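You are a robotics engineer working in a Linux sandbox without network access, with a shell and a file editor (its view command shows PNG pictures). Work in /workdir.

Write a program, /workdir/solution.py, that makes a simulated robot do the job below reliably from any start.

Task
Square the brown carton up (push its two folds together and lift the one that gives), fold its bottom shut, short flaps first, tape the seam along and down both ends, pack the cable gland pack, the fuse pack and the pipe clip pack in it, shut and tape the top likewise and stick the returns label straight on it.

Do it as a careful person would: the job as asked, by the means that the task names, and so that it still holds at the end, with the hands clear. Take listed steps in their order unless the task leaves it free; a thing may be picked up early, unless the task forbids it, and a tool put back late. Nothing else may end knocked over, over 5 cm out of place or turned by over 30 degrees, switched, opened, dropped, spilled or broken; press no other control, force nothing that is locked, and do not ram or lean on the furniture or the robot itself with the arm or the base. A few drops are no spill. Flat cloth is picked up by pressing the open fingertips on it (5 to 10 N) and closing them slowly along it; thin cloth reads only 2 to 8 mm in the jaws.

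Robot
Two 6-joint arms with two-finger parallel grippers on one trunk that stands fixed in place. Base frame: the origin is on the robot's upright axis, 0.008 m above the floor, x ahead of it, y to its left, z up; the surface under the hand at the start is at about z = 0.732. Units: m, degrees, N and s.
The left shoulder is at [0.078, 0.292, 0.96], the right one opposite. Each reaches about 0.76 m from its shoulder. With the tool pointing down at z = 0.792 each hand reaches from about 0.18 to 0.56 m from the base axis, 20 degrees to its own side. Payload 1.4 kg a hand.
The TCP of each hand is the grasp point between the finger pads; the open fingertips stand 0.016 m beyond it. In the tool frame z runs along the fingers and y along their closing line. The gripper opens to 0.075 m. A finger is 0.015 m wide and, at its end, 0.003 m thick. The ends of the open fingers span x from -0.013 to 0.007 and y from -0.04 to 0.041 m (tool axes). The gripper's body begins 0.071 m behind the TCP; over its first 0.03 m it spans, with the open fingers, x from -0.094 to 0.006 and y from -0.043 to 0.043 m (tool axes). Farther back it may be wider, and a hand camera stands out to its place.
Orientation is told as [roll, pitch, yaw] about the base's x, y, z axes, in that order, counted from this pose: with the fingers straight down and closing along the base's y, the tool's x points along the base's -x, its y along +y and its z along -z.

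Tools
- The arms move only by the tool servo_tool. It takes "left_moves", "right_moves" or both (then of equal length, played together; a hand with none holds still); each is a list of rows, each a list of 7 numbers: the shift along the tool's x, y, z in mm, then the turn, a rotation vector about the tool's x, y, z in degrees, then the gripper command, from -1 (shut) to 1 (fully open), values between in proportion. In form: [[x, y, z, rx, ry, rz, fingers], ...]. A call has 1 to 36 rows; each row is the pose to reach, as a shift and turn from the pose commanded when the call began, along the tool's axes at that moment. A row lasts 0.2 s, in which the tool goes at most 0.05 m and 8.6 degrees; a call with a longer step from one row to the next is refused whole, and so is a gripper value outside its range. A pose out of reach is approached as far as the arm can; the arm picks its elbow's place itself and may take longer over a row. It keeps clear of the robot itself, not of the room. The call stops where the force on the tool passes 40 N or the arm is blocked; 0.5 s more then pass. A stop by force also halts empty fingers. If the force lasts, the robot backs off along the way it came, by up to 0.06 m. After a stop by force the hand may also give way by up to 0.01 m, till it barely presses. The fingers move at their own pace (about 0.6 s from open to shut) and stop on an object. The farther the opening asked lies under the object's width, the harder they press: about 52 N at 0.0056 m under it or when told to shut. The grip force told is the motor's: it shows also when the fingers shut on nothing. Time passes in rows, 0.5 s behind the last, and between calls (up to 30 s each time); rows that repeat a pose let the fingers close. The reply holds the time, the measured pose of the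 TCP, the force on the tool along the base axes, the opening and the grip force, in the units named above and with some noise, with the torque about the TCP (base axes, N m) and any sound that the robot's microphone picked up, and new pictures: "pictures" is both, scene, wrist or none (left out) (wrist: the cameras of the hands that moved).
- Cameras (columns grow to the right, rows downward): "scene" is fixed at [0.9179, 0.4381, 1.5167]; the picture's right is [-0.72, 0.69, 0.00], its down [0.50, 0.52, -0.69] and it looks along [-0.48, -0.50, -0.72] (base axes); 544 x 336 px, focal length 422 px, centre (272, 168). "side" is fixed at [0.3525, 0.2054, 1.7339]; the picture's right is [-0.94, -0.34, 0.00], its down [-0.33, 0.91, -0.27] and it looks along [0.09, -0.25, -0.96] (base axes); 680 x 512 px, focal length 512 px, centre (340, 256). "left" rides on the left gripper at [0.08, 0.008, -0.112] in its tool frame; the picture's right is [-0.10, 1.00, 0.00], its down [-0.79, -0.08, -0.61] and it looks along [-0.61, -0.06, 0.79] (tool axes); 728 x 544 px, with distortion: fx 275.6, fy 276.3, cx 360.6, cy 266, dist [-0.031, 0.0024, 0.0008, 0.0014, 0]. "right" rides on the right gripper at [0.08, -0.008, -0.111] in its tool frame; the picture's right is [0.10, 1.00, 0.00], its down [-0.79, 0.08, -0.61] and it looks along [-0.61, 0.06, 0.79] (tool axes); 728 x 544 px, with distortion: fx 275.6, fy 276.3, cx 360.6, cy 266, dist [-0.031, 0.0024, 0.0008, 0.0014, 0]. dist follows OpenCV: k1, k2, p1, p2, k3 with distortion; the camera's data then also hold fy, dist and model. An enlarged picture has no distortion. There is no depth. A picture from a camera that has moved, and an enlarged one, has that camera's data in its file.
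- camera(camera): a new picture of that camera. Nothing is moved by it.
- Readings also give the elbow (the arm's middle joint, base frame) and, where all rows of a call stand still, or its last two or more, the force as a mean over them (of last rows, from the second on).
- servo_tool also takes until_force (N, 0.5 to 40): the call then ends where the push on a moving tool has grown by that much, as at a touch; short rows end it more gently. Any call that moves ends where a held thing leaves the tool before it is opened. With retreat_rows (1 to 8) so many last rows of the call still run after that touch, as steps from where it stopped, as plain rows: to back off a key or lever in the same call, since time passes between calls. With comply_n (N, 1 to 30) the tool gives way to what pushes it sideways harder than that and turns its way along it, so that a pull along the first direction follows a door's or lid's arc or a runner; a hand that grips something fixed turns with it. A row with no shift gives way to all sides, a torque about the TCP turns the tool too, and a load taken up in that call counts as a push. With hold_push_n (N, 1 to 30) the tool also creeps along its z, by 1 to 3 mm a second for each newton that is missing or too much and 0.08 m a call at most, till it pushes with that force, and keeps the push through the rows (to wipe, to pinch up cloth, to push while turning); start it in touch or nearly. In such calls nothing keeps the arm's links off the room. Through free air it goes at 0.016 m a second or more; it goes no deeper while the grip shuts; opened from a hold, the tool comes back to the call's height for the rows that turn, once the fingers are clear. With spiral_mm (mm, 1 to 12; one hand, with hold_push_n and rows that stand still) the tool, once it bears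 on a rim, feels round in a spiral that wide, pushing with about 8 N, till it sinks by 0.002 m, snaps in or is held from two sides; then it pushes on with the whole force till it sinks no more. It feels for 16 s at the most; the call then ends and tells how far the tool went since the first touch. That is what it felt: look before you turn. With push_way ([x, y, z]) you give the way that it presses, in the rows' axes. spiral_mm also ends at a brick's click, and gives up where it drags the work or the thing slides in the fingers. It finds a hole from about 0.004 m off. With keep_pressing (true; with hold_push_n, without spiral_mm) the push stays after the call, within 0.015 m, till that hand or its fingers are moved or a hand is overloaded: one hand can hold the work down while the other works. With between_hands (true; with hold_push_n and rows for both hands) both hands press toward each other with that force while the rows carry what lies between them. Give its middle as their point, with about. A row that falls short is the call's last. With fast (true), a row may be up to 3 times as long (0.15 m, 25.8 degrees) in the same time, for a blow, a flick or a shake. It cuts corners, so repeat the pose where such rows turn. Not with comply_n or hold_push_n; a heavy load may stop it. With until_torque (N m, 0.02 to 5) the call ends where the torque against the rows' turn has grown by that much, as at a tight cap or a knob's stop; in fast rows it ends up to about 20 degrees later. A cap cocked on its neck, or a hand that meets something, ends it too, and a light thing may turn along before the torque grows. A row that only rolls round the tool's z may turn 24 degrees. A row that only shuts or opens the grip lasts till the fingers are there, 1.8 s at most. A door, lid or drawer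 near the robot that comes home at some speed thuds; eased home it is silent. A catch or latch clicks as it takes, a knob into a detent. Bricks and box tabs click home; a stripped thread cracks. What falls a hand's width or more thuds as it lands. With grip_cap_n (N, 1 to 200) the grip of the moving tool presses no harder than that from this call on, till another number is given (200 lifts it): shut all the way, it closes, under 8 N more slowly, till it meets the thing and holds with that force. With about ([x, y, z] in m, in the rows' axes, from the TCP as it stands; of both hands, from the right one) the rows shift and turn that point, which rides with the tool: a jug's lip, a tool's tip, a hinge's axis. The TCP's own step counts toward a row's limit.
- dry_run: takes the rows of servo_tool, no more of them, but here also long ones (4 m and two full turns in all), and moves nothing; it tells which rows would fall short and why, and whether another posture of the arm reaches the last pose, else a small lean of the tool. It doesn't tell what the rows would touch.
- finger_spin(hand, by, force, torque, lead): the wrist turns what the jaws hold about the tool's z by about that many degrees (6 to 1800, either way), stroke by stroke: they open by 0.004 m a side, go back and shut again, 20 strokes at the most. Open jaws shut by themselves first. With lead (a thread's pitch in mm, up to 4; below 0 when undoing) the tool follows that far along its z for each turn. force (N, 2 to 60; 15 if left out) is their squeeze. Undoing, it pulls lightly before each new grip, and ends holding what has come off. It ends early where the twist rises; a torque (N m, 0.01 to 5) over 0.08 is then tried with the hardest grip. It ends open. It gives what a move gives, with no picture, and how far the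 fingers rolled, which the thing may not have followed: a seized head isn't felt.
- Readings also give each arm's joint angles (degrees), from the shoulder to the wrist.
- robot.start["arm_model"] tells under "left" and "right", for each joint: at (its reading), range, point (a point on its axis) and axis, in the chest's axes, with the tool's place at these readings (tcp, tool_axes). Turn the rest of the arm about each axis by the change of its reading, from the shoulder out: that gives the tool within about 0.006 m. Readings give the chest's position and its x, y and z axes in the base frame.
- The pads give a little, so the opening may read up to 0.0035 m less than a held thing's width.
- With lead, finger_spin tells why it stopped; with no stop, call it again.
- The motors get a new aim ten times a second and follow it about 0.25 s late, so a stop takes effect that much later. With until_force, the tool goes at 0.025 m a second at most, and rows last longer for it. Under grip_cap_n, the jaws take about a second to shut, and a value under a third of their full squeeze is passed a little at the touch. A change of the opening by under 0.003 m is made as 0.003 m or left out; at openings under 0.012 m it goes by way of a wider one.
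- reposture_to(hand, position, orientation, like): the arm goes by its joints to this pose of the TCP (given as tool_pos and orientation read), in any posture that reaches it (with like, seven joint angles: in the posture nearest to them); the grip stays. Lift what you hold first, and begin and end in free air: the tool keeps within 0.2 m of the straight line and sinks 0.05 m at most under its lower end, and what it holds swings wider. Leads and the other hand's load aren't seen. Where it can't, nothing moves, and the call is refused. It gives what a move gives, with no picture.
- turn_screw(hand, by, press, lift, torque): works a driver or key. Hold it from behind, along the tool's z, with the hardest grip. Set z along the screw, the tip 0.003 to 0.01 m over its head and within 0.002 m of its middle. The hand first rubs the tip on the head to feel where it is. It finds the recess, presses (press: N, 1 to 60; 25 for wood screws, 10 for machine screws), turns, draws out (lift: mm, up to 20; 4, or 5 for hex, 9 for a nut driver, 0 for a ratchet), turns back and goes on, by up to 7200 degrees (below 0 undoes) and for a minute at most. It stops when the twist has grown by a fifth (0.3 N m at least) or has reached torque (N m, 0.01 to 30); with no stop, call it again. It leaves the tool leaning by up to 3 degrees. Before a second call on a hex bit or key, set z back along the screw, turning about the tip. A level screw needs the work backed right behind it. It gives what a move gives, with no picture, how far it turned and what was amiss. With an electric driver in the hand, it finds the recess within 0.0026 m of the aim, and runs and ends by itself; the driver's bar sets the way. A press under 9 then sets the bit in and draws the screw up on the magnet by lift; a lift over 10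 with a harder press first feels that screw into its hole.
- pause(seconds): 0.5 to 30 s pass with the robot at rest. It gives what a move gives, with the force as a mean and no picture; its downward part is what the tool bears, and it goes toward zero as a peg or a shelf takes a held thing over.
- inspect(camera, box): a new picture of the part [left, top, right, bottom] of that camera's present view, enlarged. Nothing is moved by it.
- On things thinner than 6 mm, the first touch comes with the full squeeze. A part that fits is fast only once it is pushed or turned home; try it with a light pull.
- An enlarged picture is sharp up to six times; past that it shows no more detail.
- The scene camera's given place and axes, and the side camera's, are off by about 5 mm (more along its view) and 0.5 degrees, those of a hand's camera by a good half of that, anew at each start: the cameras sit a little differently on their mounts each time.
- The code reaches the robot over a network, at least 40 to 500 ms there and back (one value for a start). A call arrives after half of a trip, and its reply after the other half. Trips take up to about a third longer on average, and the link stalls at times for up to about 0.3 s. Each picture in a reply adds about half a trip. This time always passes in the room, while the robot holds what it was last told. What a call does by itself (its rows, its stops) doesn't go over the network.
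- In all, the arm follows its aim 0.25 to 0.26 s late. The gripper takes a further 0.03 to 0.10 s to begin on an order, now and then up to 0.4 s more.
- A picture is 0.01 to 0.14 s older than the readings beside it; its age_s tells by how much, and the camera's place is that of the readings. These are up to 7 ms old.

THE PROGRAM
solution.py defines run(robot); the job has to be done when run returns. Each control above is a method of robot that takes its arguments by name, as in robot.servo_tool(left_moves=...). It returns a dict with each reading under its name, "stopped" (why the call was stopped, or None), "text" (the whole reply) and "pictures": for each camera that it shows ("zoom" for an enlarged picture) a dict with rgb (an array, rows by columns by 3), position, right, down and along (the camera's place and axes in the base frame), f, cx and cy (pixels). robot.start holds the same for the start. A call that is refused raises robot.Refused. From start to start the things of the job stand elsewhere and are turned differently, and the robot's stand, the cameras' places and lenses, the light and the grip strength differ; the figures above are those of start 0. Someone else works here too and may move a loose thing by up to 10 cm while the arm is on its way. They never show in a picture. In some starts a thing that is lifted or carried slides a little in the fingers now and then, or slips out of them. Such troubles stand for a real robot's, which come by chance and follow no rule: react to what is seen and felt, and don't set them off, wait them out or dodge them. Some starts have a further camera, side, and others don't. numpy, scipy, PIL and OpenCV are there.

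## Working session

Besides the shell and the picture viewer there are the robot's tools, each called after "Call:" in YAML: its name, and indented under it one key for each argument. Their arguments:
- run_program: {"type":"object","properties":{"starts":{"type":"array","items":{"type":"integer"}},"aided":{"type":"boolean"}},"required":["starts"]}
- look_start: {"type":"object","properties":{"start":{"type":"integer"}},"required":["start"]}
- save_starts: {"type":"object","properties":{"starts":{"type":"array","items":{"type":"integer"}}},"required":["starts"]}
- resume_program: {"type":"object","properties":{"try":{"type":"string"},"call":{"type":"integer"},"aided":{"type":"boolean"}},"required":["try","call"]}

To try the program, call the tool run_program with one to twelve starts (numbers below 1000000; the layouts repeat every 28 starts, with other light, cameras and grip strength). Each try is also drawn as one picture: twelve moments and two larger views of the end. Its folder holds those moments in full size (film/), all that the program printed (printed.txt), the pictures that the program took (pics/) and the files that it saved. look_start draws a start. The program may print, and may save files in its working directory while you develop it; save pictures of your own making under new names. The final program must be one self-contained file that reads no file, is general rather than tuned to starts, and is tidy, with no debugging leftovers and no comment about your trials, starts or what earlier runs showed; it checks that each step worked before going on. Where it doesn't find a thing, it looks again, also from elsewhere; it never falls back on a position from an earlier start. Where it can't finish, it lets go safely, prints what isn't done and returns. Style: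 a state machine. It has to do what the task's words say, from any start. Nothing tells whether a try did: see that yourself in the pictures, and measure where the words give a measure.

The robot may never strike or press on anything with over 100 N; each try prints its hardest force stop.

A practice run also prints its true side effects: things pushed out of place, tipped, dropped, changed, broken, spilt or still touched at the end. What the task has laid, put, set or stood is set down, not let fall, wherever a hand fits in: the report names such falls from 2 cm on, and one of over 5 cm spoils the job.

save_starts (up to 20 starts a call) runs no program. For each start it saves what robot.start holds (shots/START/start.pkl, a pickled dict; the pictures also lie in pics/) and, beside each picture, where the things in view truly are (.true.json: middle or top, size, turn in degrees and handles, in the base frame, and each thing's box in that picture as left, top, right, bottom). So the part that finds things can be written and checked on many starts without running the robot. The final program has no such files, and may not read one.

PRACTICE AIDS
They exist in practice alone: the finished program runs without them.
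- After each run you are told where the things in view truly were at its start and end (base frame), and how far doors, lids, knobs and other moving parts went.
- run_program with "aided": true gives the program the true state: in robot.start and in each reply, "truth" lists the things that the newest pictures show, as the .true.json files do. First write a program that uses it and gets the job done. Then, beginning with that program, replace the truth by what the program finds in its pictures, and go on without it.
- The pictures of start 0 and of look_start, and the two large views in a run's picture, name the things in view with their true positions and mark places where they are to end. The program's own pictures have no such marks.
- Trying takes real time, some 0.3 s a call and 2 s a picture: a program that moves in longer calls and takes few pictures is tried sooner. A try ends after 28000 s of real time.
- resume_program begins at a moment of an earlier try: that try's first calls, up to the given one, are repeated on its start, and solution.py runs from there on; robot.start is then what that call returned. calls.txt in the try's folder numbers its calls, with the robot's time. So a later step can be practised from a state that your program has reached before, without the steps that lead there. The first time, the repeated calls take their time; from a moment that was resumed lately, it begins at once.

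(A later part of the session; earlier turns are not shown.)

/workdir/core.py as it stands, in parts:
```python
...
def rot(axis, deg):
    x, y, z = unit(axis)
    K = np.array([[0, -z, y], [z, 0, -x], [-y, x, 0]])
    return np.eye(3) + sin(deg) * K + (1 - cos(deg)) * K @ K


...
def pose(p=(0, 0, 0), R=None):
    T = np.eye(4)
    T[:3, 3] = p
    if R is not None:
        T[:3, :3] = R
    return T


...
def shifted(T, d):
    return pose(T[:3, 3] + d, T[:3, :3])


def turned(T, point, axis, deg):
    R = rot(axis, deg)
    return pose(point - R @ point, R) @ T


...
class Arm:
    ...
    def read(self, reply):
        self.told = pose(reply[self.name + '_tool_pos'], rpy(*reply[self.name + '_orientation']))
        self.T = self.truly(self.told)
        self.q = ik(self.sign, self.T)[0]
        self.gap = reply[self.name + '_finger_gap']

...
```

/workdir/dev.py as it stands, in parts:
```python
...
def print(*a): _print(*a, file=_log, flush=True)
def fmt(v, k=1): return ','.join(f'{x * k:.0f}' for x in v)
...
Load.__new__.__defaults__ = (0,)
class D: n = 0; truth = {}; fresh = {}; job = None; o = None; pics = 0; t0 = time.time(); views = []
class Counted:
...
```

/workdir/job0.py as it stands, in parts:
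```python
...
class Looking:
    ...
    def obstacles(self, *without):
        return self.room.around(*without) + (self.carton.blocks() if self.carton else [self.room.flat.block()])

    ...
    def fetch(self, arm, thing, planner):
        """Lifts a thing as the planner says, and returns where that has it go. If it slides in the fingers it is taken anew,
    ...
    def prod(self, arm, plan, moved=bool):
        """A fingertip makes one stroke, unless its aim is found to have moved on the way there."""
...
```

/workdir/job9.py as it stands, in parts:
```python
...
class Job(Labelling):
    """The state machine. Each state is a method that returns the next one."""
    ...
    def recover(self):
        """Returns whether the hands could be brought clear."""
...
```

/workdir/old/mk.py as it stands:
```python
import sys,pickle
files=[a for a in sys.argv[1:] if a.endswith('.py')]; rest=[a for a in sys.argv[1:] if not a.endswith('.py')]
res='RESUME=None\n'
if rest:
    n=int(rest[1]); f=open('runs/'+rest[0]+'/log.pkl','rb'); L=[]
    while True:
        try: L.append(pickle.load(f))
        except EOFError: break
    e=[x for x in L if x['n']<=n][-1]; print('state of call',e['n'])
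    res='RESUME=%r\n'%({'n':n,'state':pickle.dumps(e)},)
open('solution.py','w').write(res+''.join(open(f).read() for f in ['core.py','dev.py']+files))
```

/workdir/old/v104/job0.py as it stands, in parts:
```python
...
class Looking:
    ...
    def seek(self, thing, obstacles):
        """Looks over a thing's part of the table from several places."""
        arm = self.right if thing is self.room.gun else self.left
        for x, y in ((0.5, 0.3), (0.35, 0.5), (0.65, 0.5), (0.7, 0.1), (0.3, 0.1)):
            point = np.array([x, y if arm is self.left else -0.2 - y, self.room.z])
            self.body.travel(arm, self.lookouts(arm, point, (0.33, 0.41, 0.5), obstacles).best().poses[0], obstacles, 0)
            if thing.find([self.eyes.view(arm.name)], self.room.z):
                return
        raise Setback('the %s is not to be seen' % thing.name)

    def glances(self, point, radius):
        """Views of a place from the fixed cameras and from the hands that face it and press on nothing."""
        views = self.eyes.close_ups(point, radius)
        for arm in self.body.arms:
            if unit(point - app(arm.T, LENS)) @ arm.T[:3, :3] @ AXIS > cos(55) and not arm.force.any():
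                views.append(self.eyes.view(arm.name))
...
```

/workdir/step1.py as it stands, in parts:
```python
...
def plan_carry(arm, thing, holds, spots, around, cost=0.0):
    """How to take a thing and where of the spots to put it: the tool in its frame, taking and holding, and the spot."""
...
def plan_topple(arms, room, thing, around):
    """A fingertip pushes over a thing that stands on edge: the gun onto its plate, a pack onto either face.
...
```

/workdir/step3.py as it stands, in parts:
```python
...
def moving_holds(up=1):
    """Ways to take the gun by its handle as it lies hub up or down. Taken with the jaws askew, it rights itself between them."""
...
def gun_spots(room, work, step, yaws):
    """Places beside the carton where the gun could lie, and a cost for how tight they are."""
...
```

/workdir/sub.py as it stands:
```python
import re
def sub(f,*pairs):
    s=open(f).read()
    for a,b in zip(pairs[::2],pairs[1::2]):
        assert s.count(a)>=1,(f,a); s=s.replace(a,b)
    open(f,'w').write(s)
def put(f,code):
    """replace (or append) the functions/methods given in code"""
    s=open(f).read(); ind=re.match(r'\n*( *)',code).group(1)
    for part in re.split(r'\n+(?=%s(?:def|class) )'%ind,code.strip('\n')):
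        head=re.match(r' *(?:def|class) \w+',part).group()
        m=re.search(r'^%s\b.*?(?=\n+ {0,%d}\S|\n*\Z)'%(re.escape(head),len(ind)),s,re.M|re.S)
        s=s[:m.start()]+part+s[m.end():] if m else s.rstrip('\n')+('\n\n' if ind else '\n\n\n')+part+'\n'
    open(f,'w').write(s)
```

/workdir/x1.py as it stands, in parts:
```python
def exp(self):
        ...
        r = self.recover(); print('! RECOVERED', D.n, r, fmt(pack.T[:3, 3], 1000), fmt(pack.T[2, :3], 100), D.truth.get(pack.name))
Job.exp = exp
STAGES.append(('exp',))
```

```bash
cd /workdir && sed -n '/^class Arm/,$p' core.py
```

```text
class Arm:
    """One soft arm. Its joints and its foot lie a little off what is told of them, and commands lead
    the wanted pose by what load and friction take away."""

    def __init__(self, name, reply):
        self.name, self.sign = name, 1 if name == 'left' else -1
        self.offset, self.shift = np.zeros(6), np.zeros(3)
        self.read(reply)
        self.order = self.gap
        self.carry()
        self.halted()

    def read(self, reply):
        self.told = pose(reply[self.name + '_tool_pos'], rpy(*reply[self.name + '_orientation']))
        self.T = self.truly(self.told)
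        self.q = ik(self.sign, self.T)[0]
        self.gap = reply[self.name + '_finger_gap']

    def truly(self, told):
        return shifted(fk(self.sign, ik(self.sign, told)[0] + self.offset)[0], self.shift)

    def as_told(self, T):
        return fk(self.sign, ik(self.sign, shifted(T, -self.shift))[0] - self.offset)[0]

    def calibrate(self, offset, shift):
        goal, self.offset, self.shift = self.as_told(self.goal), offset, shift
        self.T, self.goal = self.truly(self.told), self.truly(goal)
        self.q = ik(self.sign, self.T)[0]

    def leeway(self, T):
        """How far poses are inside the arm's limits, in degrees or millimetres of reach."""
        q, slack = ik(self.sign, pose(-self.shift) @ T)
        return np.minimum(np.minimum(q - self.offset - JOINT_LOW, JOINT_HIGH + self.offset - q).min(-1), slack * 1000 - 3)

    def halted(self):
        self.command, self.goal = self.told, self.T
        self.force, self.lead, self.trim = np.zeros(3), np.zeros(6), np.zeros(6)

    def carry(self, weight=0.0, middle=TIP, contact=TIP, balls=()):
        """Tells the arm what it holds: its weight, middle, working point and shape, in tool axes."""
        self.weight, self.middle, self.contact, self.load = weight, middle, contact, np.reshape(balls, (-1, 4))

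    def balls(self, q, gap=None):
        """The balls that enclose the arm and its load at these joint angles."""
        finger = FINGER_BALLS + [0, (self.gap if gap is None else gap) / 2, 0, 0]
        local = np.vstack([finger, finger * [1, -1, 1, 1], HAND_BALLS, self.load])
        T, joints, axes = fk(self.sign, q)
        hand = np.swapaxes(T[..., :3, :3] @ local[:, :3].T, -1, -2) + T[..., None, :3, 3]
        elbow, cuff, wrist = joints[..., 2, :], joints[..., 3, :], joints[..., 4, :]
        crook = elbow + 0.24 * cross(cuff - elbow, axes[..., 2, :])
        links = [wrist + d * self.sign * axes[..., 4, :] for d in (0.035, 0.065)]
        links += [cuff + t * (crook - cuff) for t in np.linspace(0, 1, 6)] + [elbow]
        middles = np.concatenate([hand, np.stack(links, -2)], -2)
        radii = np.concatenate([local[:, 3], [0.046, 0.046, 0.046, 0.048, 0.052, 0.06, 0.068, 0.068, 0.06]])
        return np.concatenate([middles, np.broadcast_to(radii[:, None], middles.shape[:-1] + (1,))], -1)

    def clearance(self, q, obstacles, gap=None):
        balls = self.balls(q, gap)
        return np.min([(o.distance(balls[..., :3]) - balls[..., 3]).min(-1) for o in obstacles], 0)

    def route(self, T, obstacles, other, gap, margin=0.025):
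        """Poses that lead the arm to T past the obstacles and the other arm when joined in joint space, or None.
        The robot itself judges its arms as they are commanded."""
        obstacles, judged = obstacles + [Balls(other.balls(other.q))], TRUNK + [Balls(other.balls(ik(other.sign, other.command)[0]))]

        def clearance(q):
            return np.minimum(self.clearance(q, obstacles, gap), self.clearance(q - self.offset, judged, gap))

        ends = np.array([ik(self.sign, self.goal)[0], ik(self.sign, T)[0]])
        room = np.minimum(clearance(ends) - 0.003, margin)

        def free(a, b):
            q = np.linspace(a, b, int(np.abs(b - a).max() / 2.5) + 2)
            need = np.minimum((room + 0.0006 * np.abs(q[:, None] - ends).max(-1)).min(1), margin)
            return (clearance(q) >= need).all()

        if free(*ends):
            return [T]
        rng = np.random.default_rng(0)
        trees, weight = ([[ends[0]]], [[ends[1]]]), np.array([1, 1, 0.8, 0.5, 0.4, 0.2])
        for i in range(1500):
            spread = (8 + i / 15) / np.sqrt(weight)
            q = np.clip(rng.normal(ends[0] + rng.random() * (ends[1] - ends[0]), spread), JOINT_LOW + 8, JOINT_HIGH - 8)
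            if q[2] < 25 or np.abs(ik(self.sign, fk(self.sign, q)[0])[0] - q).max() > 1 or not free(q, q):
                continue
            joined = []
            for tree in trees:
                near = sorted(tree, key=lambda path: np.linalg.norm((path[-1] - q) * weight))[:3]
                path = next((path for path in near if free(path[-1], q)), None)
                if path is not None:
                    tree.append(path + [q])
                    joined.append(path)
            if len(joined) == 2:
                path, at, poses = joined[0] + [q] + joined[1][::-1], 0, []
                while at < len(path) - 1:
                    at = next(k for k in range(len(path) - 1, at, -1) if k == at + 1 or free(path[at], path[k]))
                    poses.append(fk(self.sign, path[at])[0])
                return poses
        return None

    def levers(self, q, point):
        """Motion of a point of the tool per radian of each joint."""
        T, points, axes = fk(self.sign, q)
        return cross(axes, (T[..., :3, :] @ [*point, 1])[..., None, :] - points)

    def pressing(self, poses, force):
        """Where the tool is commanded to when its fingertips exert a force in these poses."""
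        q = ik(self.sign, poses)[0]
        return fk(self.sign, q + np.degrees(self.levers(q, TIP) @ force / STIFFNESS))[0]

    def step(self, T, force):
        """Moves the goal on to T and returns the command that brings the tool there."""
        q = ik(self.sign, T)[0]
        change = q - ik(self.sign, self.goal)[0]
        self.lead = np.clip(self.lead + change / 0.4, -1, 1)
        self.trim = self.trim * np.exp(-np.abs(change).max() / 25)
        self.goal, self.force = T, force
        torque = self.levers(q, self.contact) @ force + self.levers(q, self.middle) @ (self.weight * Z)
        command = self.as_told(fk(self.sign, q + np.degrees(torque / STIFFNESS) + self.lead * DEAD_BAND + self.trim)[0])
        return fk(self.sign, ik(self.sign, command, LEAST_BEND)[0])[0]

    def error(self):
        """Where the contact point is, less where it is meant to be."""
        return app(self.T, self.contact) - app(self.goal, self.contact)

    def correct(self, blocked=()):
        """Works the remaining error into the next command, except along blocked directions."""
        goal = shifted(self.goal, sum((d * (d @ self.error()) for d in blocked), np.zeros(3)))
        miss = ik(self.sign, goal)[0] - self.q
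        off = np.abs(miss) > 0.12
        self.trim = np.clip(self.trim + 0.8 * miss * off, -MOST_TRIM, MOST_TRIM)
        self.lead = np.where(off & (miss * self.lead < 0), 0.5 * np.sign(miss), self.lead)

    def resistance(self, direction):
        """The force that the contact point meets along a direction, reckoned from how far it lags."""
        levers = self.levers(self.q, self.contact)
        give = levers.T / STIFFNESS @ levers @ direction
        return self.force @ direction - give @ self.error() / (give @ give)

    def push(self):
        """The force that the contact point exerts, reckoned from how far the joints are bent."""
        torque = STIFFNESS * np.radians(ik(self.sign, self.command)[0] - ik(self.sign, self.told)[0])
        torque -= self.levers(self.q, self.middle) @ (self.weight * Z)
        trust = 1 / (STIFFNESS * (DEAD_BAND + 0.1))
        return np.linalg.lstsq(self.levers(self.q, self.contact) * trust[:, None], torque * trust, rcond=None)[0]


class Body:
    """Both arms."""

    def __init__(self, robot):
        self.robot, self.heard, self.trail = robot, '', []
        self.left, self.right = self.arms = Arm('left', robot.start), Arm('right', robot.start)

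    def take(self, reply):
        for arm in self.arms:
            arm.read(reply)
        self.heard += ' '.join(re.findall('heard: (.*)', reply['text']))
        return reply

    def move(self, left=None, right=None, speed=0.2, rest=0, by_joints=False, **options):
        """Leads the arms through waypoints together."""
        ways = {}
        for arm, way in ((self.left, left), (self.right, right)):
            if way is not None:
                ways[arm] = [w if isinstance(w, Way) else Way(w) for w in (way if isinstance(way, list) else [way])]
        rows = []
        for i in range(max(map(len, ways.values()))):
            legs = {arm: (Way(arm.goal, arm.force, arm.order), way[min(i, len(way) - 1)]) for arm, way in ways.items()}
            count = max(self.rows_for(arm, a.T, b.T, speed, by_joints) for arm, (a, b) in legs.items())
            self.trail.append({arm: None if by_joints else Way(arm.goal, gap=arm.order) for arm in ways})
            for t in np.arange(1, count + 1) / count:
                rows.append({})
                for arm, (a, b) in legs.items():
                    if by_joints:
                        T = fk(arm.sign, (1 - t) * ik(arm.sign, a.T)[0] + t * ik(arm.sign, b.T)[0])[0]
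                    else:
                        T = blend(a.T, b.T, t)
                    arm.order = a.gap if b.gap is None else b.gap if by_joints else (1 - t) * a.gap + t * b.gap
                    rows[-1][arm] = arm.step(T, (1 - t) * a.force + t * b.force), arm.order
        self.play(rows + rows[-1:] * rest, options)

    @staticmethod
    def rows_for(arm, A, B, speed, by_joints):
        length, angle = apart(A, B)
        if by_joints:
            angle = max(angle, np.abs(ik(arm.sign, A)[0] - ik(arm.sign, B)[0]).max())
        return max(1, int(np.ceil(max(length / (0.2 * speed), angle / min(8.3, 3 + 25 * speed)))))

    def play(self, rows, options):
        """Sends rows of commands. A stop makes both arms slack, so one that only holds still is told its command
        again. Something that slides out of a hand which carries nothing is no reason to stop."""
        moving, through, self.heard, patience = list(rows[0]), True, '', len(rows) + 2
        while rows:
            batch, last = [], {arm: arm.command for arm in rows[0]}
            for row in rows:
                parts = max(self.rows_for(arm, last[arm], T, 0.24, False) for arm, (T, _) in row.items())
                batch += [{arm: (blend(last[arm], T, (k + 1) / parts), gap) for arm, (T, gap) in row.items()}
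                          for k in range(parts)]
                last = {arm: T for arm, (T, _) in row.items()}
            moves = {}
            for arm in last:
                steps = [(inv(arm.command) @ row[arm][0], row[arm][1]) for row in batch[:36]]
                moves[arm.name + '_moves'] = [
                    [*(1000 * D[:3, 3]).tolist(), *rotvec(D[:3, :3]).tolist(), min(1.0, float(2 * gap / OPEN - 1))]
                    for D, gap in steps]
                arm.command = batch[:36][-1][arm][0]
            reply = self.take(self.robot.servo_tool(**moves, **options))
            stop, rows = reply['stopped'], batch[36:]
            if stop:
                still = {arm: (arm.command, arm.order) for arm in self.arms if arm not in moving and through and patience}
                for arm in self.arms:
                    arm.command = arm.told
                through &= 'left the tool' in stop and not any(arm.weight and arm.name + ' hand' in stop for arm in self.arms)
                rows, patience = [still] * bool(still), patience - 1
                if through and patience > 0:
                    rows = [{**still, **row} for row in batch[int(re.search(r'\d+|$', stop).group() or 36):] or batch[-1:]]
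            elif 'would meet' in reply['text']:
                self.relax(moving)
                rows, through = [], False
        if not through:
            for arm in moving:
                arm.halted()
            raise Setback('an arm has met something')

    def clear(self, *arms):
        """Notes that these arms are in free air."""
        self.trail.append(dict.fromkeys(arms))

    def go(self, arm, way, **options):
        self.move(**{arm.name: way}, **options)

    def other(self, arm):
        return self.right if arm is self.left else self.left

    def travel(self, arm, T, obstacles, gap=None):
        """Takes an arm to T through free air."""
        poses = arm.route(T, obstacles, self.other(arm), max(arm.gap, gap or 0))
        if poses is None:
            raise Setback('no free way for the %s arm' % arm.name)
        self.go(arm, [Way(P, gap=gap) for P in poses], by_joints=True)

    def settle(self, *arms, within=0.002, blocked=(), tries=3):
        """Corrects the arms until their contact points are where they are meant to be. Returns whether they are."""
        for left in range(tries, -1, -1):
            off = [arm for arm in arms if
                   np.linalg.norm(arm.error() - sum((d * (d @ arm.error()) for d in blocked), np.zeros(3))) > within]
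            if not off or not left:
                return not off
            for arm in off:
                arm.correct(blocked)
            self.move(**{arm.name: Way(arm.goal, arm.force) for arm in off})

    def grip(self, arm, gap, cap=200):
        self.go(arm, Way(arm.goal, arm.force, gap), rest=7, grip_cap_n=cap)
        return arm.gap

    def wait(self, seconds):
        self.take(self.robot.pause(seconds=seconds))

    def relax(self, arms):
        """Commands arms to where they are, when it isn't known how much of a command they have taken."""
        for arm in arms:
            angles = Rotation.from_matrix(arm.told[:3, :3] @ DOWN).as_euler('xyz', degrees=True)
            with suppress(self.robot.Refused):
                self.robot.reposture_to(hand=arm.name, position=arm.told[:3, 3].tolist(), orientation=angles.tolist())
```

Call:
resume_program:
  try: "131_start78"
  call: 346
  aided: true

```text
start 78: the program ran to its end; ended at 886 s after 173 calls; force stops 0; side effects: pk gun on the floor; picture: runs/132_start78/film.png
truly, at the start (base frame, m): brown carton middle [0.388, 0.018, 0.74], turned -83.0 degrees; cable gland pack middle [0.334, 0.222, 0.758], turned -67.0 degrees; brown carton inside top [0.344, 0.013, 0.817], turned -83.0 degrees; fuse pack middle [0.437, 0.199, 0.748], turned -172.0 degrees; pipe clip pack middle [0.287, 0.366, 0.757], turned -46.0 degrees; returns label middle [0.553, 0.252, 0.814], turned -97.0 degrees; brown carton left bottom flap middle [0.299, 0.043, 0.747], turned to 0.0 degrees (shut 90.0, open 0.0); brown carton front bottom flap middle [0.3, 0.008, 0.74], turned to 0.0 degrees (shut 90.0, open 0.0); brown carton left wall middle [0.384, 0.053, 0.747], turned to 2.0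 degrees (shut 90.0, open 0.0); brown carton back bottom flap middle [0.318, -0.141, 0.749], turned to 0.0 degrees (shut 90.0, open 0.0); brown carton back wall middle [0.406, -0.13, 0.749], turned to 178.0 degrees (shut 90.0, open 0.0); brown carton right bottom flap middle [0.326, -0.176, 0.743], turned to -0.0 degrees (shut 90.0, open 0.0); brown carton left top flap middle [0.468, 0.064, 0.747], turned to 0.0 degrees (shut 90.0, open 0.0); brown carton front top flap middle [0.476, 0.029, 0.74], turned to 0.0 degrees (shut 90.0, open 0.0); brown carton right wall middle [0.411, -0.166, 0.743], turned to 2.0 degrees (shut 90.0, open 0.0); label feeder middle [0.579, 0.249, 0.776], turned -97.0 degrees
truly, at the end (base frame, m): brown carton middle [0.378, -0.137, 0.865], turned -43.0 degrees; cable gland pack middle [0.334, 0.222, 0.758], turned -67.0 degrees; brown carton inside top [0.431, -0.081, 0.909], turned -43.0 degrees; fuse pack middle [0.512, 0.523, 0.777], turned 90.0 degrees; pipe clip pack middle [0.371, 0.549, 0.786], turned -118.0 degrees; returns label middle [0.553, 0.252, 0.814], turned -97.0 degrees; brown carton front bottom flap middle [0.399, -0.115, 0.938], turned to 53.0 degrees (shut 90.0, open 0.0); brown carton left bottom flap middle [0.378, -0.034, 0.912], turned to 88.8 degrees (shut 90.0, open 0.0); brown carton left wall middle [0.352, -0.006, 0.865], turned to 87.5 degrees (shut 90.0, open 0.0); brown carton back bottom flap middle [0.467, -0.052, 0.939], turned to 51.8 degrees (shut 90.0, open 0.0); brown carton front top flap middle [0.378, -0.137, 0.776], turned to 0.6 degrees (shut 90.0, open 0.0); brown carton right bottom flap middle [0.487, -0.133, 0.912], turned to 88.7 degrees (shut 90.0, open 0.0); brown carton left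 top flap middle [0.352, -0.006, 0.78], turned to 0.0 degrees (shut 90.0, open 0.0); brown carton back wall middle [0.488, -0.03, 0.865], turned to 92.5 degrees (shut 90.0, open 0.0); brown carton right wall middle [0.514, -0.16, 0.865], turned to 87.5 degrees (shut 90.0, open 0.0); brown carton back top flap middle [0.488, -0.03, 0.776], turned to 0.8 degrees (shut 90.0, open 0.0)
truly, parts that move: brown carton left bottom flap turns from 90 (shut) to 0 (open) degrees: 0 at the start, 0 to 88.8 on the way, 88.8 at the end; brown carton front bottom flap turns from 90 (shut) to 0 (open) degrees: 0 at the start, 0 to 53 on the way, 53 at the end; brown carton left wall turns from 90 (shut) to 0 (open) degrees: 2 at the start, 2 to 87.5 on the way, 87.5 at the end; brown carton back bottom flap turns from 90 (shut) to 0 (open) degrees: 0 at the start, 0 to 51.8 on the way, 51.8 at the end; brown carton back wall turns from 90 (shut) to 0 (open) degrees: 178 at the start, 92.5 to 178 on the way, 92.5 at the end; brown carton right bottom flap turns from 90 (shut) to 0 (open) degrees: -0 at the start, -0 to 88.7 on the way, 88.7 at the end; brown carton left top flap turns from 90 (shut) to 0 (open) degrees: 0 at the start, 0 to 0 on the way, 0 at the end; brown carton front top flap turns from 90 (shut) to 0 (open) degrees: 0 at the start, 0 to 0.6 on the way, 0.6 at the end
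```

```bash
cd /workdir && W=150 ./lg 132_78 346 420 | cut -c1-170; grep -v "^  " runs/132_start78/log.txt | grep -v "tape gun" | cut -c1-200
```

```text
= 346 exp 148s wall 88 bbf=52 fbf=53 lbf=89 rbf=89 @378,-137,865 y-43 t90
  347 come_away l 306,297,1028 e -2,-3,6 F 0,0,-1 g 0 | r 478,-474,829 e -4,-4,1 F 2,1,-1 g 0
  348 travel l 306,297,1028 e -2,-3,6 F 0,0,-1 g 0
  349 travel r 305,-304,1026 e -2,-4,4 F 0,0,0 g 0
  350 travel r 399,-444,953 e -2,-3,1 F 1,-0,-0 g 0
!CRASH 351 AttributeError("type object 'D' has no attribute 'share'") ['come_away:2717', 'come_away:2579', 'set_right:2585', 'seek:1787', 'find:2696']
recover: type object 'D' has no attribute 'share'
  352 come_away l 306,297,1028 e -2,-3,6 F 0,0,-1 g 0 | r 399,-444,953 e -1,-3,1 F 1,-0,-0 g 0
  353 travel l 306,297,1028 e -2,-3,6 F 0,0,-1 g 0
  354 travel r 303,-302,1024 e -4,-2,2 F 0,1,-2 g 0
  355 travel r 352,-366,1002 e -3,-3,-3 F 1,1,3 g 0
!CRASH 356 AttributeError("type object 'D' has no attribute 'share'") ['come_away:2717', 'come_away:2579', 'set_right:2585', 'seek:1787', 'find:2696']
recover: type object 'D' has no attribute 'share'
  357 come_away l 306,297,1028 e -2,-3,6 F 0,0,-1 g 0 | r 352,-366,1002 e -3,-3,-3 F 1,1,3 g 0
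  358 travel l 306,297,1028 e -2,-3,6 F 0,0,-1 g 0
  359 travel r 305,-300,1023 e -3,-0,1 F 0,0,-0 g 0
  360 travel r 356,-366,1005 e 0,-3,0 F 0,1,2 g 0
!CRASH 361 AttributeError("type object 'D' has no attribute 'share'") ['come_away:2717', 'come_away:2579', 'set_right:2585', 'seek:1787', 'find:2696']
recover: type object 'D' has no attribute 'share'
! RECOVERED 361 False 483,-482,787 0,0,-100 {'name': 'blue tape gun', 'centre': [0.466, -0.489, 0.767], 'size': [0.307, 0.125, 0.058], 'yaw': 49.0, 't
  362 travel l 250,399,795 e 1,-3,2 F -1,2,2 g 75
  364 travel l 256,389,786 e -0,-2,1 F 0,0,-0 g 75
  365 settle l 258,393,786 e 2,3,2 F 0,0,-1 g 75
  366 settle l 256,390,785 e -0,-1,1 F -0,0,-1 g 75
  367 fetch l 283,361,754 e -0,-2,2 F 0,0,0 g 75
  368 settle l 282,362,752 e -1,-1,0 F -1,1,2 g 75
  369 grip l 282,363,752 e -0,-0,0 F -1,1,1 g 49
  370 fetch l 284,363,778 e 2,0,3 F -2,2,3 g 49
~ 371 hold ('-3,0,3', '0,0,0', '282,366,778') ('288,366,778', 0)
  372 travel l 363,547,813 e -1,-2,4 F 1,-0,-2 g 49
  373 exp l 366,551,795 e 2,2,6 F 0,-0,-1 g 49
  374 release l 367,548,785 e -0,1,-0 F 0,-0,-0 g 49
  375 grip l 368,549,785 e 0,1,-0 F -0,-0,-0 g 75
  376 release l 334,566,831 e -0,-1,0 F -1,-0,1 g 75
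  377 come_away l 334,566,831 e -0,-1,0 F -1,-0,1 g 75 | r 356,-366,1005 e 0,-3,0 F 0,1,2 g 0
  378 travel l 306,300,1026 e -2,-0,4 F 0,0,-0 g 0
  379 travel r 304,-300,1025 e -4,-0,3 F 0,0,-1 g 0
  380 travel r 353,-366,1004 e -3,-3,-0 F 1,1,1 g 0
~ 381 tape gun False 1 share 0.67 False ('466,-489,767', 49.0) 0,0,-100 0
  382 travel r 453,-430,886 e -1,-2,4 F 1,-0,-1 g 0
~ 383 tape gun False 2 share 0.67 False ('466,-489,767', 49.0) 0,0,-100 0
  384 travel r 520,-373,876 e -1,-3,1 F -0,1,2 g 0
~ 385 tape gun False 3 share 0.67 False ('466,-489,767', 49.0) 0,0,-100 0
  386 travel r 385,-577,841 e -3,0,2 F 1,0,-0 g 0
~ 387 tape gun False 3 share 0.08 False ('466,-489,767', 49.0) 0,0,-100 0
  388 travel r 543,-495,904 e -1,-4,2 F 1,1,0 g 0
~ 389 tape gun False 3 share 0.07 False ('466,-489,767', 49.0) 0,0,-100 0
  390 travel r 415,-647,1005 e -5,-0,1 F 1,0,-1 g 0
~ 391 tape gun False 3 share 0.08 False ('466,-489,767', 49.0) 0,0,-100 0
  392 travel r 328,-123,1019 e -0,-2,3 F 1,1,-2 g 0
~ 393 tape gun False 3 share 0.06 False ('466,-489,767', 49.0) 0,0,-100 0
!RECOVER 393 Setback('the tape gun is not to be seen') ['come_away:2717', 'come_away:2579', 'set_right:2585', 'seek:1789']
recover: the tape gun is not to be seen
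  394 come_away l 306,300,1026 e -2,-0,4 F 0,0,-0 g 0 | r 327,-123,1018 e -1,-3,2 F 1,1,-2 g 0
  395 travel l 306,300,1026 e -2,-0,4 F 0,0,-0 g 0
  396 travel r 306,-300,1025 e -1,0,3 F 0,0,0 g 0
  397 travel r 356,-367,1007 e 0,-4,3 F 1,2,2 g 0
~ 398 tape gun False 1 share 0.06 False ('466,-489,767', 49.0) 0,0,-100 0
  399 travel r 455,-431,887 e 1,-3,5 F 1,0,-1 g 0
~ 400 tape gun False 2 share 0.06 False ('466,-489,767', 49.0) 0,0,-100 0
  401 travel r 500,-322,937 e -3,-3,2 F 1,1,-1 g 0
~ 402 tape gun False 3 share 0.06 False ('466,-489,767', 49.0) 0,0,-100 0
  403 travel r 427,-567,878 e -6,-3,5 F 3,1,-1 g 0
~ 404 tape gun False 3 share 0.08 False ('466,-489,767', 49.0) 0,0,-100 0
  405 travel r 577,-439,950 e -2,-4,1 F 2,1,-2 g 0
~ 406 tape gun False 3 share 0.05 False ('466,-489,767', 49.0) 0,0,-100 0
  407 travel r 451,-711,910 e -2,-5,8 F 1,0,0 g 0
~ 408 tape gun False 3 share 0.11 False ('466,-489,767', 49.0) 0,0,-100 0
  409 travel r 309,-138,1012 e -2,-4,3 F 1,1,-3 g 0
~ 410 tape gun False 3 share 0.09 False ('466,-489,767', 49.0) 0,0,-100 0
!RECOVER 410 Setback('the tape gun is not to be seen') ['come_away:2717', 'come_away:2579', 'set_right:2585', 'seek:1789']
recover: the tape gun is not to be seen
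  411 come_away l 306,300,1026 e -2,-0,4 F 0,0,-0 g 0 | r 309,-138,1012 e -2,-4,3 F 1,1,-3 g 0
  412 travel l 306,300,1026 e -2,-0,4 F 0,0,-0 g 0
  413 travel r 305,-300,1028 e -2,0,6 F 1,0,-2 g 0
  414 travel r 358,-364,1008 e 2,-1,4 F 1,0,0 g 0
~ 415 tape gun False 1 share 0.09 False ('466,-489,767', 49.0) 0,0,-100 0
  416 travel r 479,-413,885 e -1,-2,2 F 0,0,0 g 0
~ 417 tape gun False 2 share 0.09 False ('466,-489,767', 49.0) 0,0,-100 0
  418 travel r 481,-493,875 e -1,-3,1 F 1,0,-0 g 0
~ 419 tape gun False 3 share 0.09 False ('466,-489,767', 49.0) 0,0,-100 0
  420 travel r 339,-528,1034 e -4,-1,3 F 0,-0,-0 g 0
= 346 exp 148s wall 88 bbf=52 fbf=53 lbf=89 rbf=89 @378,-137,865 y-43 t90
!CRASH 351 AttributeError("type object 'D' has no attribute 'share'") ['come_away:2717', 'come_away:2579', 'set_right:2585', 'seek:1787', 'find:2696']
recover: type object 'D' has no attribute 'share'
!CRASH 356 AttributeError("type object 'D' has no attribute 'share'") ['come_away:2717', 'come_away:2579', 'set_right:2585', 'seek:1787', 'find:2696']
recover: type object 'D' has no attribute 'share'
!CRASH 361 AttributeError("type object 'D' has no attribute 'share'") ['come_away:2717', 'come_away:2579', 'set_right:2585', 'seek:1787', 'find:2696']
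recover: type object 'D' has no attribute 'share'
~ 371 hold ('-3,0,3', '0,0,0', '282,366,778') ('288,366,778', 0)
! RECOVERED 427 False 380,540,789 100,0,0 {'name': 'pipe clip pack', 'centre': [0.371, 0.549, 0.786], 'size': [0.095, 0.05, 0.038], 'yaw': -118.0, 'tilt': 90, 'foot_top_z': [0.738, 0.833]}
~ 433 fuse pack True 4 share 0.60 ('425,203', 8) ('432,201,748', -172.0)
~ 440 hold False ('432,201,764', 0)
~ 448 fuse pack True 4 share 0.59 ('425,202', 9) ('432,201,748', -171.0)
~ 454 fuse pack True 4 share 0.60 ('425,202', 9) ('432,201,748', -171.0)
~ 463 hold False ('430,200,766', 1)
! RECOVERED 519 False 500,540,781 -100,0,0 {'name': 'fuse pack', 'centre': [0.512, 0.523, 0.777], 'size': [0.078, 0.054, 0.02], 'yaw': 90.0, 'tilt': 90, 'foot_top_z': [0.738, 0.816]}
= end 519 472s wall 88 bbf=52 fbf=53 lbf=89 rbf=89 @433,-84,865 y-43 t90
```

```bash
cd /workdir && python3 - <<'E'
from sub import *
sub('dev.py','class D: n = 0;','class D: n = 0; share = 0;')
s=open('x1.py').read().split('\n')
s='\n'.join(s[:2]+s[4:])
s=s.replace('Job.exp = exp','''    arm = self.right
    spots, cost, around = gun_spots(room, self.work, 0.04, range(0, 360, 20))
    cost += np.exp((spots[:, 0, 3] - 0.5) / 0.05) + np.exp((-0.52 - spots[:, 1, 3]) / 0.03)
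    on_edge = shifted(turned(pose(), rot(Z, -51) @ (0.059 * Y), rot(Z, -51) @ X, -88), 0.004 * Z)
    best = np.argsort(cost)[:300]
    spot = self.fetch(arm, gun, lambda: plan_carry(arm, gun, moving_holds(1), spots[best] @ on_edge, around, cost[best]))
    gun.fallen = True
    self.put(arm, gun, spot); print('! ON EDGE', D.n, D.truth.get('blue tape gun'))
    T = gun.T; gun.T = T @ pose(0.058 * Z, rot(Y, 180))
    plan, arm = plan_topple(body.arms, room, gun, self.obstacles(gun)); gun.T = T
    self.prod(arm, plan)
    r = self.recover(); print('! RECOVERED', D.n, r, fmt(gun.T[:3, 3], 1000), fmt(gun.T[2, :3], 100), D.truth.get('blue tape gun'))
Job.exp = exp''')
open('x1.py','w').write(s)
E
python3 mk.py 124_start78 take_gun as=exp x1.py
```

```text
resume 124_start78 215
```

Call:
resume_program:
  try: "124_start78"
  call: 215
  aided: true

```text
start 78: the program ran to its end; ended at 632 s after 154 calls; force stops 0; side effects: none; picture: runs/133_start78/film.png
truly, at the start (base frame, m): brown carton middle [0.388, 0.018, 0.74], turned -83.0 degrees; cable gland pack middle [0.334, 0.222, 0.758], turned -67.0 degrees; brown carton inside top [0.344, 0.013, 0.817], turned -83.0 degrees; fuse pack middle [0.437, 0.199, 0.748], turned -172.0 degrees; pipe clip pack middle [0.287, 0.366, 0.757], turned -46.0 degrees; returns label middle [0.553, 0.252, 0.814], turned -97.0 degrees; brown carton left bottom flap middle [0.299, 0.043, 0.747], turned to 0.0 degrees (shut 90.0, open 0.0); brown carton front bottom flap middle [0.3, 0.008, 0.74], turned to 0.0 degrees (shut 90.0, open 0.0); brown carton left wall middle [0.384, 0.053, 0.747], turned to 2.0 degrees (shut 90.0, open 0.0); brown carton back bottom flap middle [0.318, -0.141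, 0.749], turned to 0.0 degrees (shut 90.0, open 0.0); brown carton back wall middle [0.406, -0.13, 0.749], turned to 178.0 degrees (shut 90.0, open 0.0); brown carton right bottom flap middle [0.326, -0.176, 0.743], turned to -0.0 degrees (shut 90.0, open 0.0); brown carton left top flap middle [0.468, 0.064, 0.747], turned to 0.0 degrees (shut 90.0, open 0.0); brown carton front top flap middle [0.476, 0.029, 0.74], turned to 0.0 degrees (shut 90.0, open 0.0); brown carton right wall middle [0.411, -0.166, 0.743], turned to 2.0 degrees (shut 90.0, open 0.0); label feeder middle [0.579, 0.249, 0.776], turned -97.0 degrees
truly, at the end (base frame, m): brown carton middle [0.378, -0.137, 0.865], turned -43.0 degrees; cable gland pack middle [0.334, 0.222, 0.758], turned -67.0 degrees; brown carton inside top [0.431, -0.081, 0.909], turned -43.0 degrees; fuse pack middle [0.416, 0.256, 0.748], turned -163.0 degrees; pipe clip pack middle [0.434, 0.523, 0.757], turned 153.0 degrees; returns label middle [0.553, 0.252, 0.814], turned -97.0 degrees; blue tape gun middle [0.511, -0.286, 0.767], turned -177.0 degrees; brown carton front bottom flap middle [0.399, -0.115, 0.938], turned to 53.0 degrees (shut 90.0, open 0.0); label feeder middle [0.579, 0.249, 0.776], turned -97.0 degrees; brown carton right wall middle [0.514, -0.16, 0.865], turned to 87.5 degrees (shut 90.0, open 0.0); brown carton right bottom flap middle [0.487, -0.133, 0.912], turned to 88.7 degrees (shut 90.0, open 0.0); brown carton left wall middle [0.352, -0.006, 0.865], turned to 87.5 degrees (shut 90.0, open 0.0); brown carton left bottom flap middle [0.378, -0.034, 0.912], turned to 88.8 degrees (shut 90.0, open 0.0)
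truly, parts that move: brown carton left bottom flap turns from 90 (shut) to 0 (open) degrees: 0 at the start, 0 to 88.8 on the way, 88.8 at the end; brown carton front bottom flap turns from 90 (shut) to 0 (open) degrees: 0 at the start, 0 to 53 on the way, 53 at the end; brown carton left wall turns from 90 (shut) to 0 (open) degrees: 2 at the start, 2 to 87.5 on the way, 87.5 at the end; brown carton back bottom flap turns from 90 (shut) to 0 (open) degrees: 0 at the start, 0 to 51.8 on the way, 51.8 at the end; brown carton back wall turns from 90 (shut) to 0 (open) degrees: 178 at the start, 92.5 to 178 on the way, 92.5 at the end; brown carton right bottom flap turns from 90 (shut) to 0 (open) degrees: -0 at the start, -0 to 88.7 on the way, 88.7 at the end; brown carton left top flap turns from 90 (shut) to 0 (open) degrees: 0 at the start, 0 to 0 on the way, 0 at the end; brown carton front top flap turns from 90 (shut) to 0 (open) degrees: 0 at the start, 0 to 0.6 on the way, 0.6 at the end
```

```bash
cd /workdir && grep -v "^  " runs/133_start78/log.txt | grep -v "False [12] " | cut -c1-200
```

```text
= 215 exp 1s wall 88 bbf=52 fbf=53 lbf=89 rbf=89 @433,-84,865 y-43 t90
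~ 226 hold ('-0,0,2', '0,0,0', '281,365,778') ('287,365,778', 0)
~ 244 pipe clip pack True 3 share 0.15 ('382,551', 153) ('373,554,786', -111.0) -100,0,0 90
~ 257 pipe clip pack True 3 share 0.19 ('427,529', 154) ('434,523,757', 153.0) 0,0,100 0
! RECOVERED 257 True 427,529,740 0,0,100 {'name': 'pipe clip pack', 'centre': [0.434, 0.523, 0.757], 'size': [0.095, 0.05, 0.038], 'yaw': 153.0, 'tilt': 0, 'foot_top_z': [0.738, 0.776]}
~ 262 fuse pack False 3 share 0.48 False ('437,199,748', -172.0)
~ 264 fuse pack True 1 share 0.86 ('433,202', 8) ('437,199,748', -172.0)
~ 270 hold False ('436,198,767', 0)
~ 277 fuse pack False 3 share 0.49 False ('439,198,748', -172.0)
~ 279 fuse pack True 1 share 0.94 ('435,201', 8) ('439,198,748', -172.0)
~ 284 fuse pack False 3 share 0.54 False ('439,198,748', -172.0)
~ 286 fuse pack True 1 share 0.90 ('435,201', 8) ('439,198,748', -172.0)
~ 292 hold False ('437,198,765', 1)
!STOP 293 stopped in row 5 (left hand): the held thing left the tool; the commanded pose is now the measured one
!EXP an arm has met something
~ 306 fuse pack True 3 share 0.31 ('410,258', 17) ('416,256,748', -163.0) 0,0,100 0
! RECOVERED 306 True 410,258,740 0,0,100 {'name': 'fuse pack', 'centre': [0.416, 0.256, 0.748], 'size': [0.078, 0.054, 0.02], 'yaw': -163.0, 'tilt': 0, 'foot_top_z': [0.738, 0.758]}
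~ 316 hold ('0,0,0', '0,0,0', '460,-496,788') ('470,-492,767', 0)
~ 318 hold ('0,0,0', '0,0,0', '403,-427,858') ('426,-410,854', 89)
~ 329 tape gun True 3 share 0.32 ('444,-377', 115) ('428,-410,825', 127.0) -78,-63,0 90
! ON EDGE 329 {'name': 'blue tape gun', 'centre': [0.428, -0.41, 0.825], 'size': [0.307, 0.125, 0.058], 'yaw': 127.0, 'tilt': 90, 'foot_top_z': [0.669, 0.981], 'handles': [[0.458, -0.449, 0.907]]}
~ 346 tape gun True 3 share 0.15 ('394,-398', 144) ('396,-435,825', 148.0) -78,-63,0 90
~ 359 tape gun True 3 share 0.17 ('430,-359', 138) ('426,-392,825', 135.0) -78,-63,0 90
~ 369 tape gun True 3 share 0.51 ('472,-290', -177) ('511,-286,767', -177.0) 0,0,100 0
! RECOVERED 369 True 472,-290,740 0,0,100 {'name': 'blue tape gun', 'centre': [0.511, -0.286, 0.767], 'size': [0.307, 0.125, 0.058], 'yaw': -177.0, 'tilt': 0, 'foot_top_z': [0.738, 0.796], 'handles': 
Not done: tape the bottom, pack the cable gland pack, pack the fuse pack, pack the pipe clip pack, fold the top, tape the top, put the tape gun back, stick the label on straight.
= end 369 214s wall 88 fbf=53 lbf=89 rbf=89 @378,-137,865 y-43 t90
```

```bash
cd /workdir && python3 mk.py && python3 -c "import solution"
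```

```text
(no output)
```

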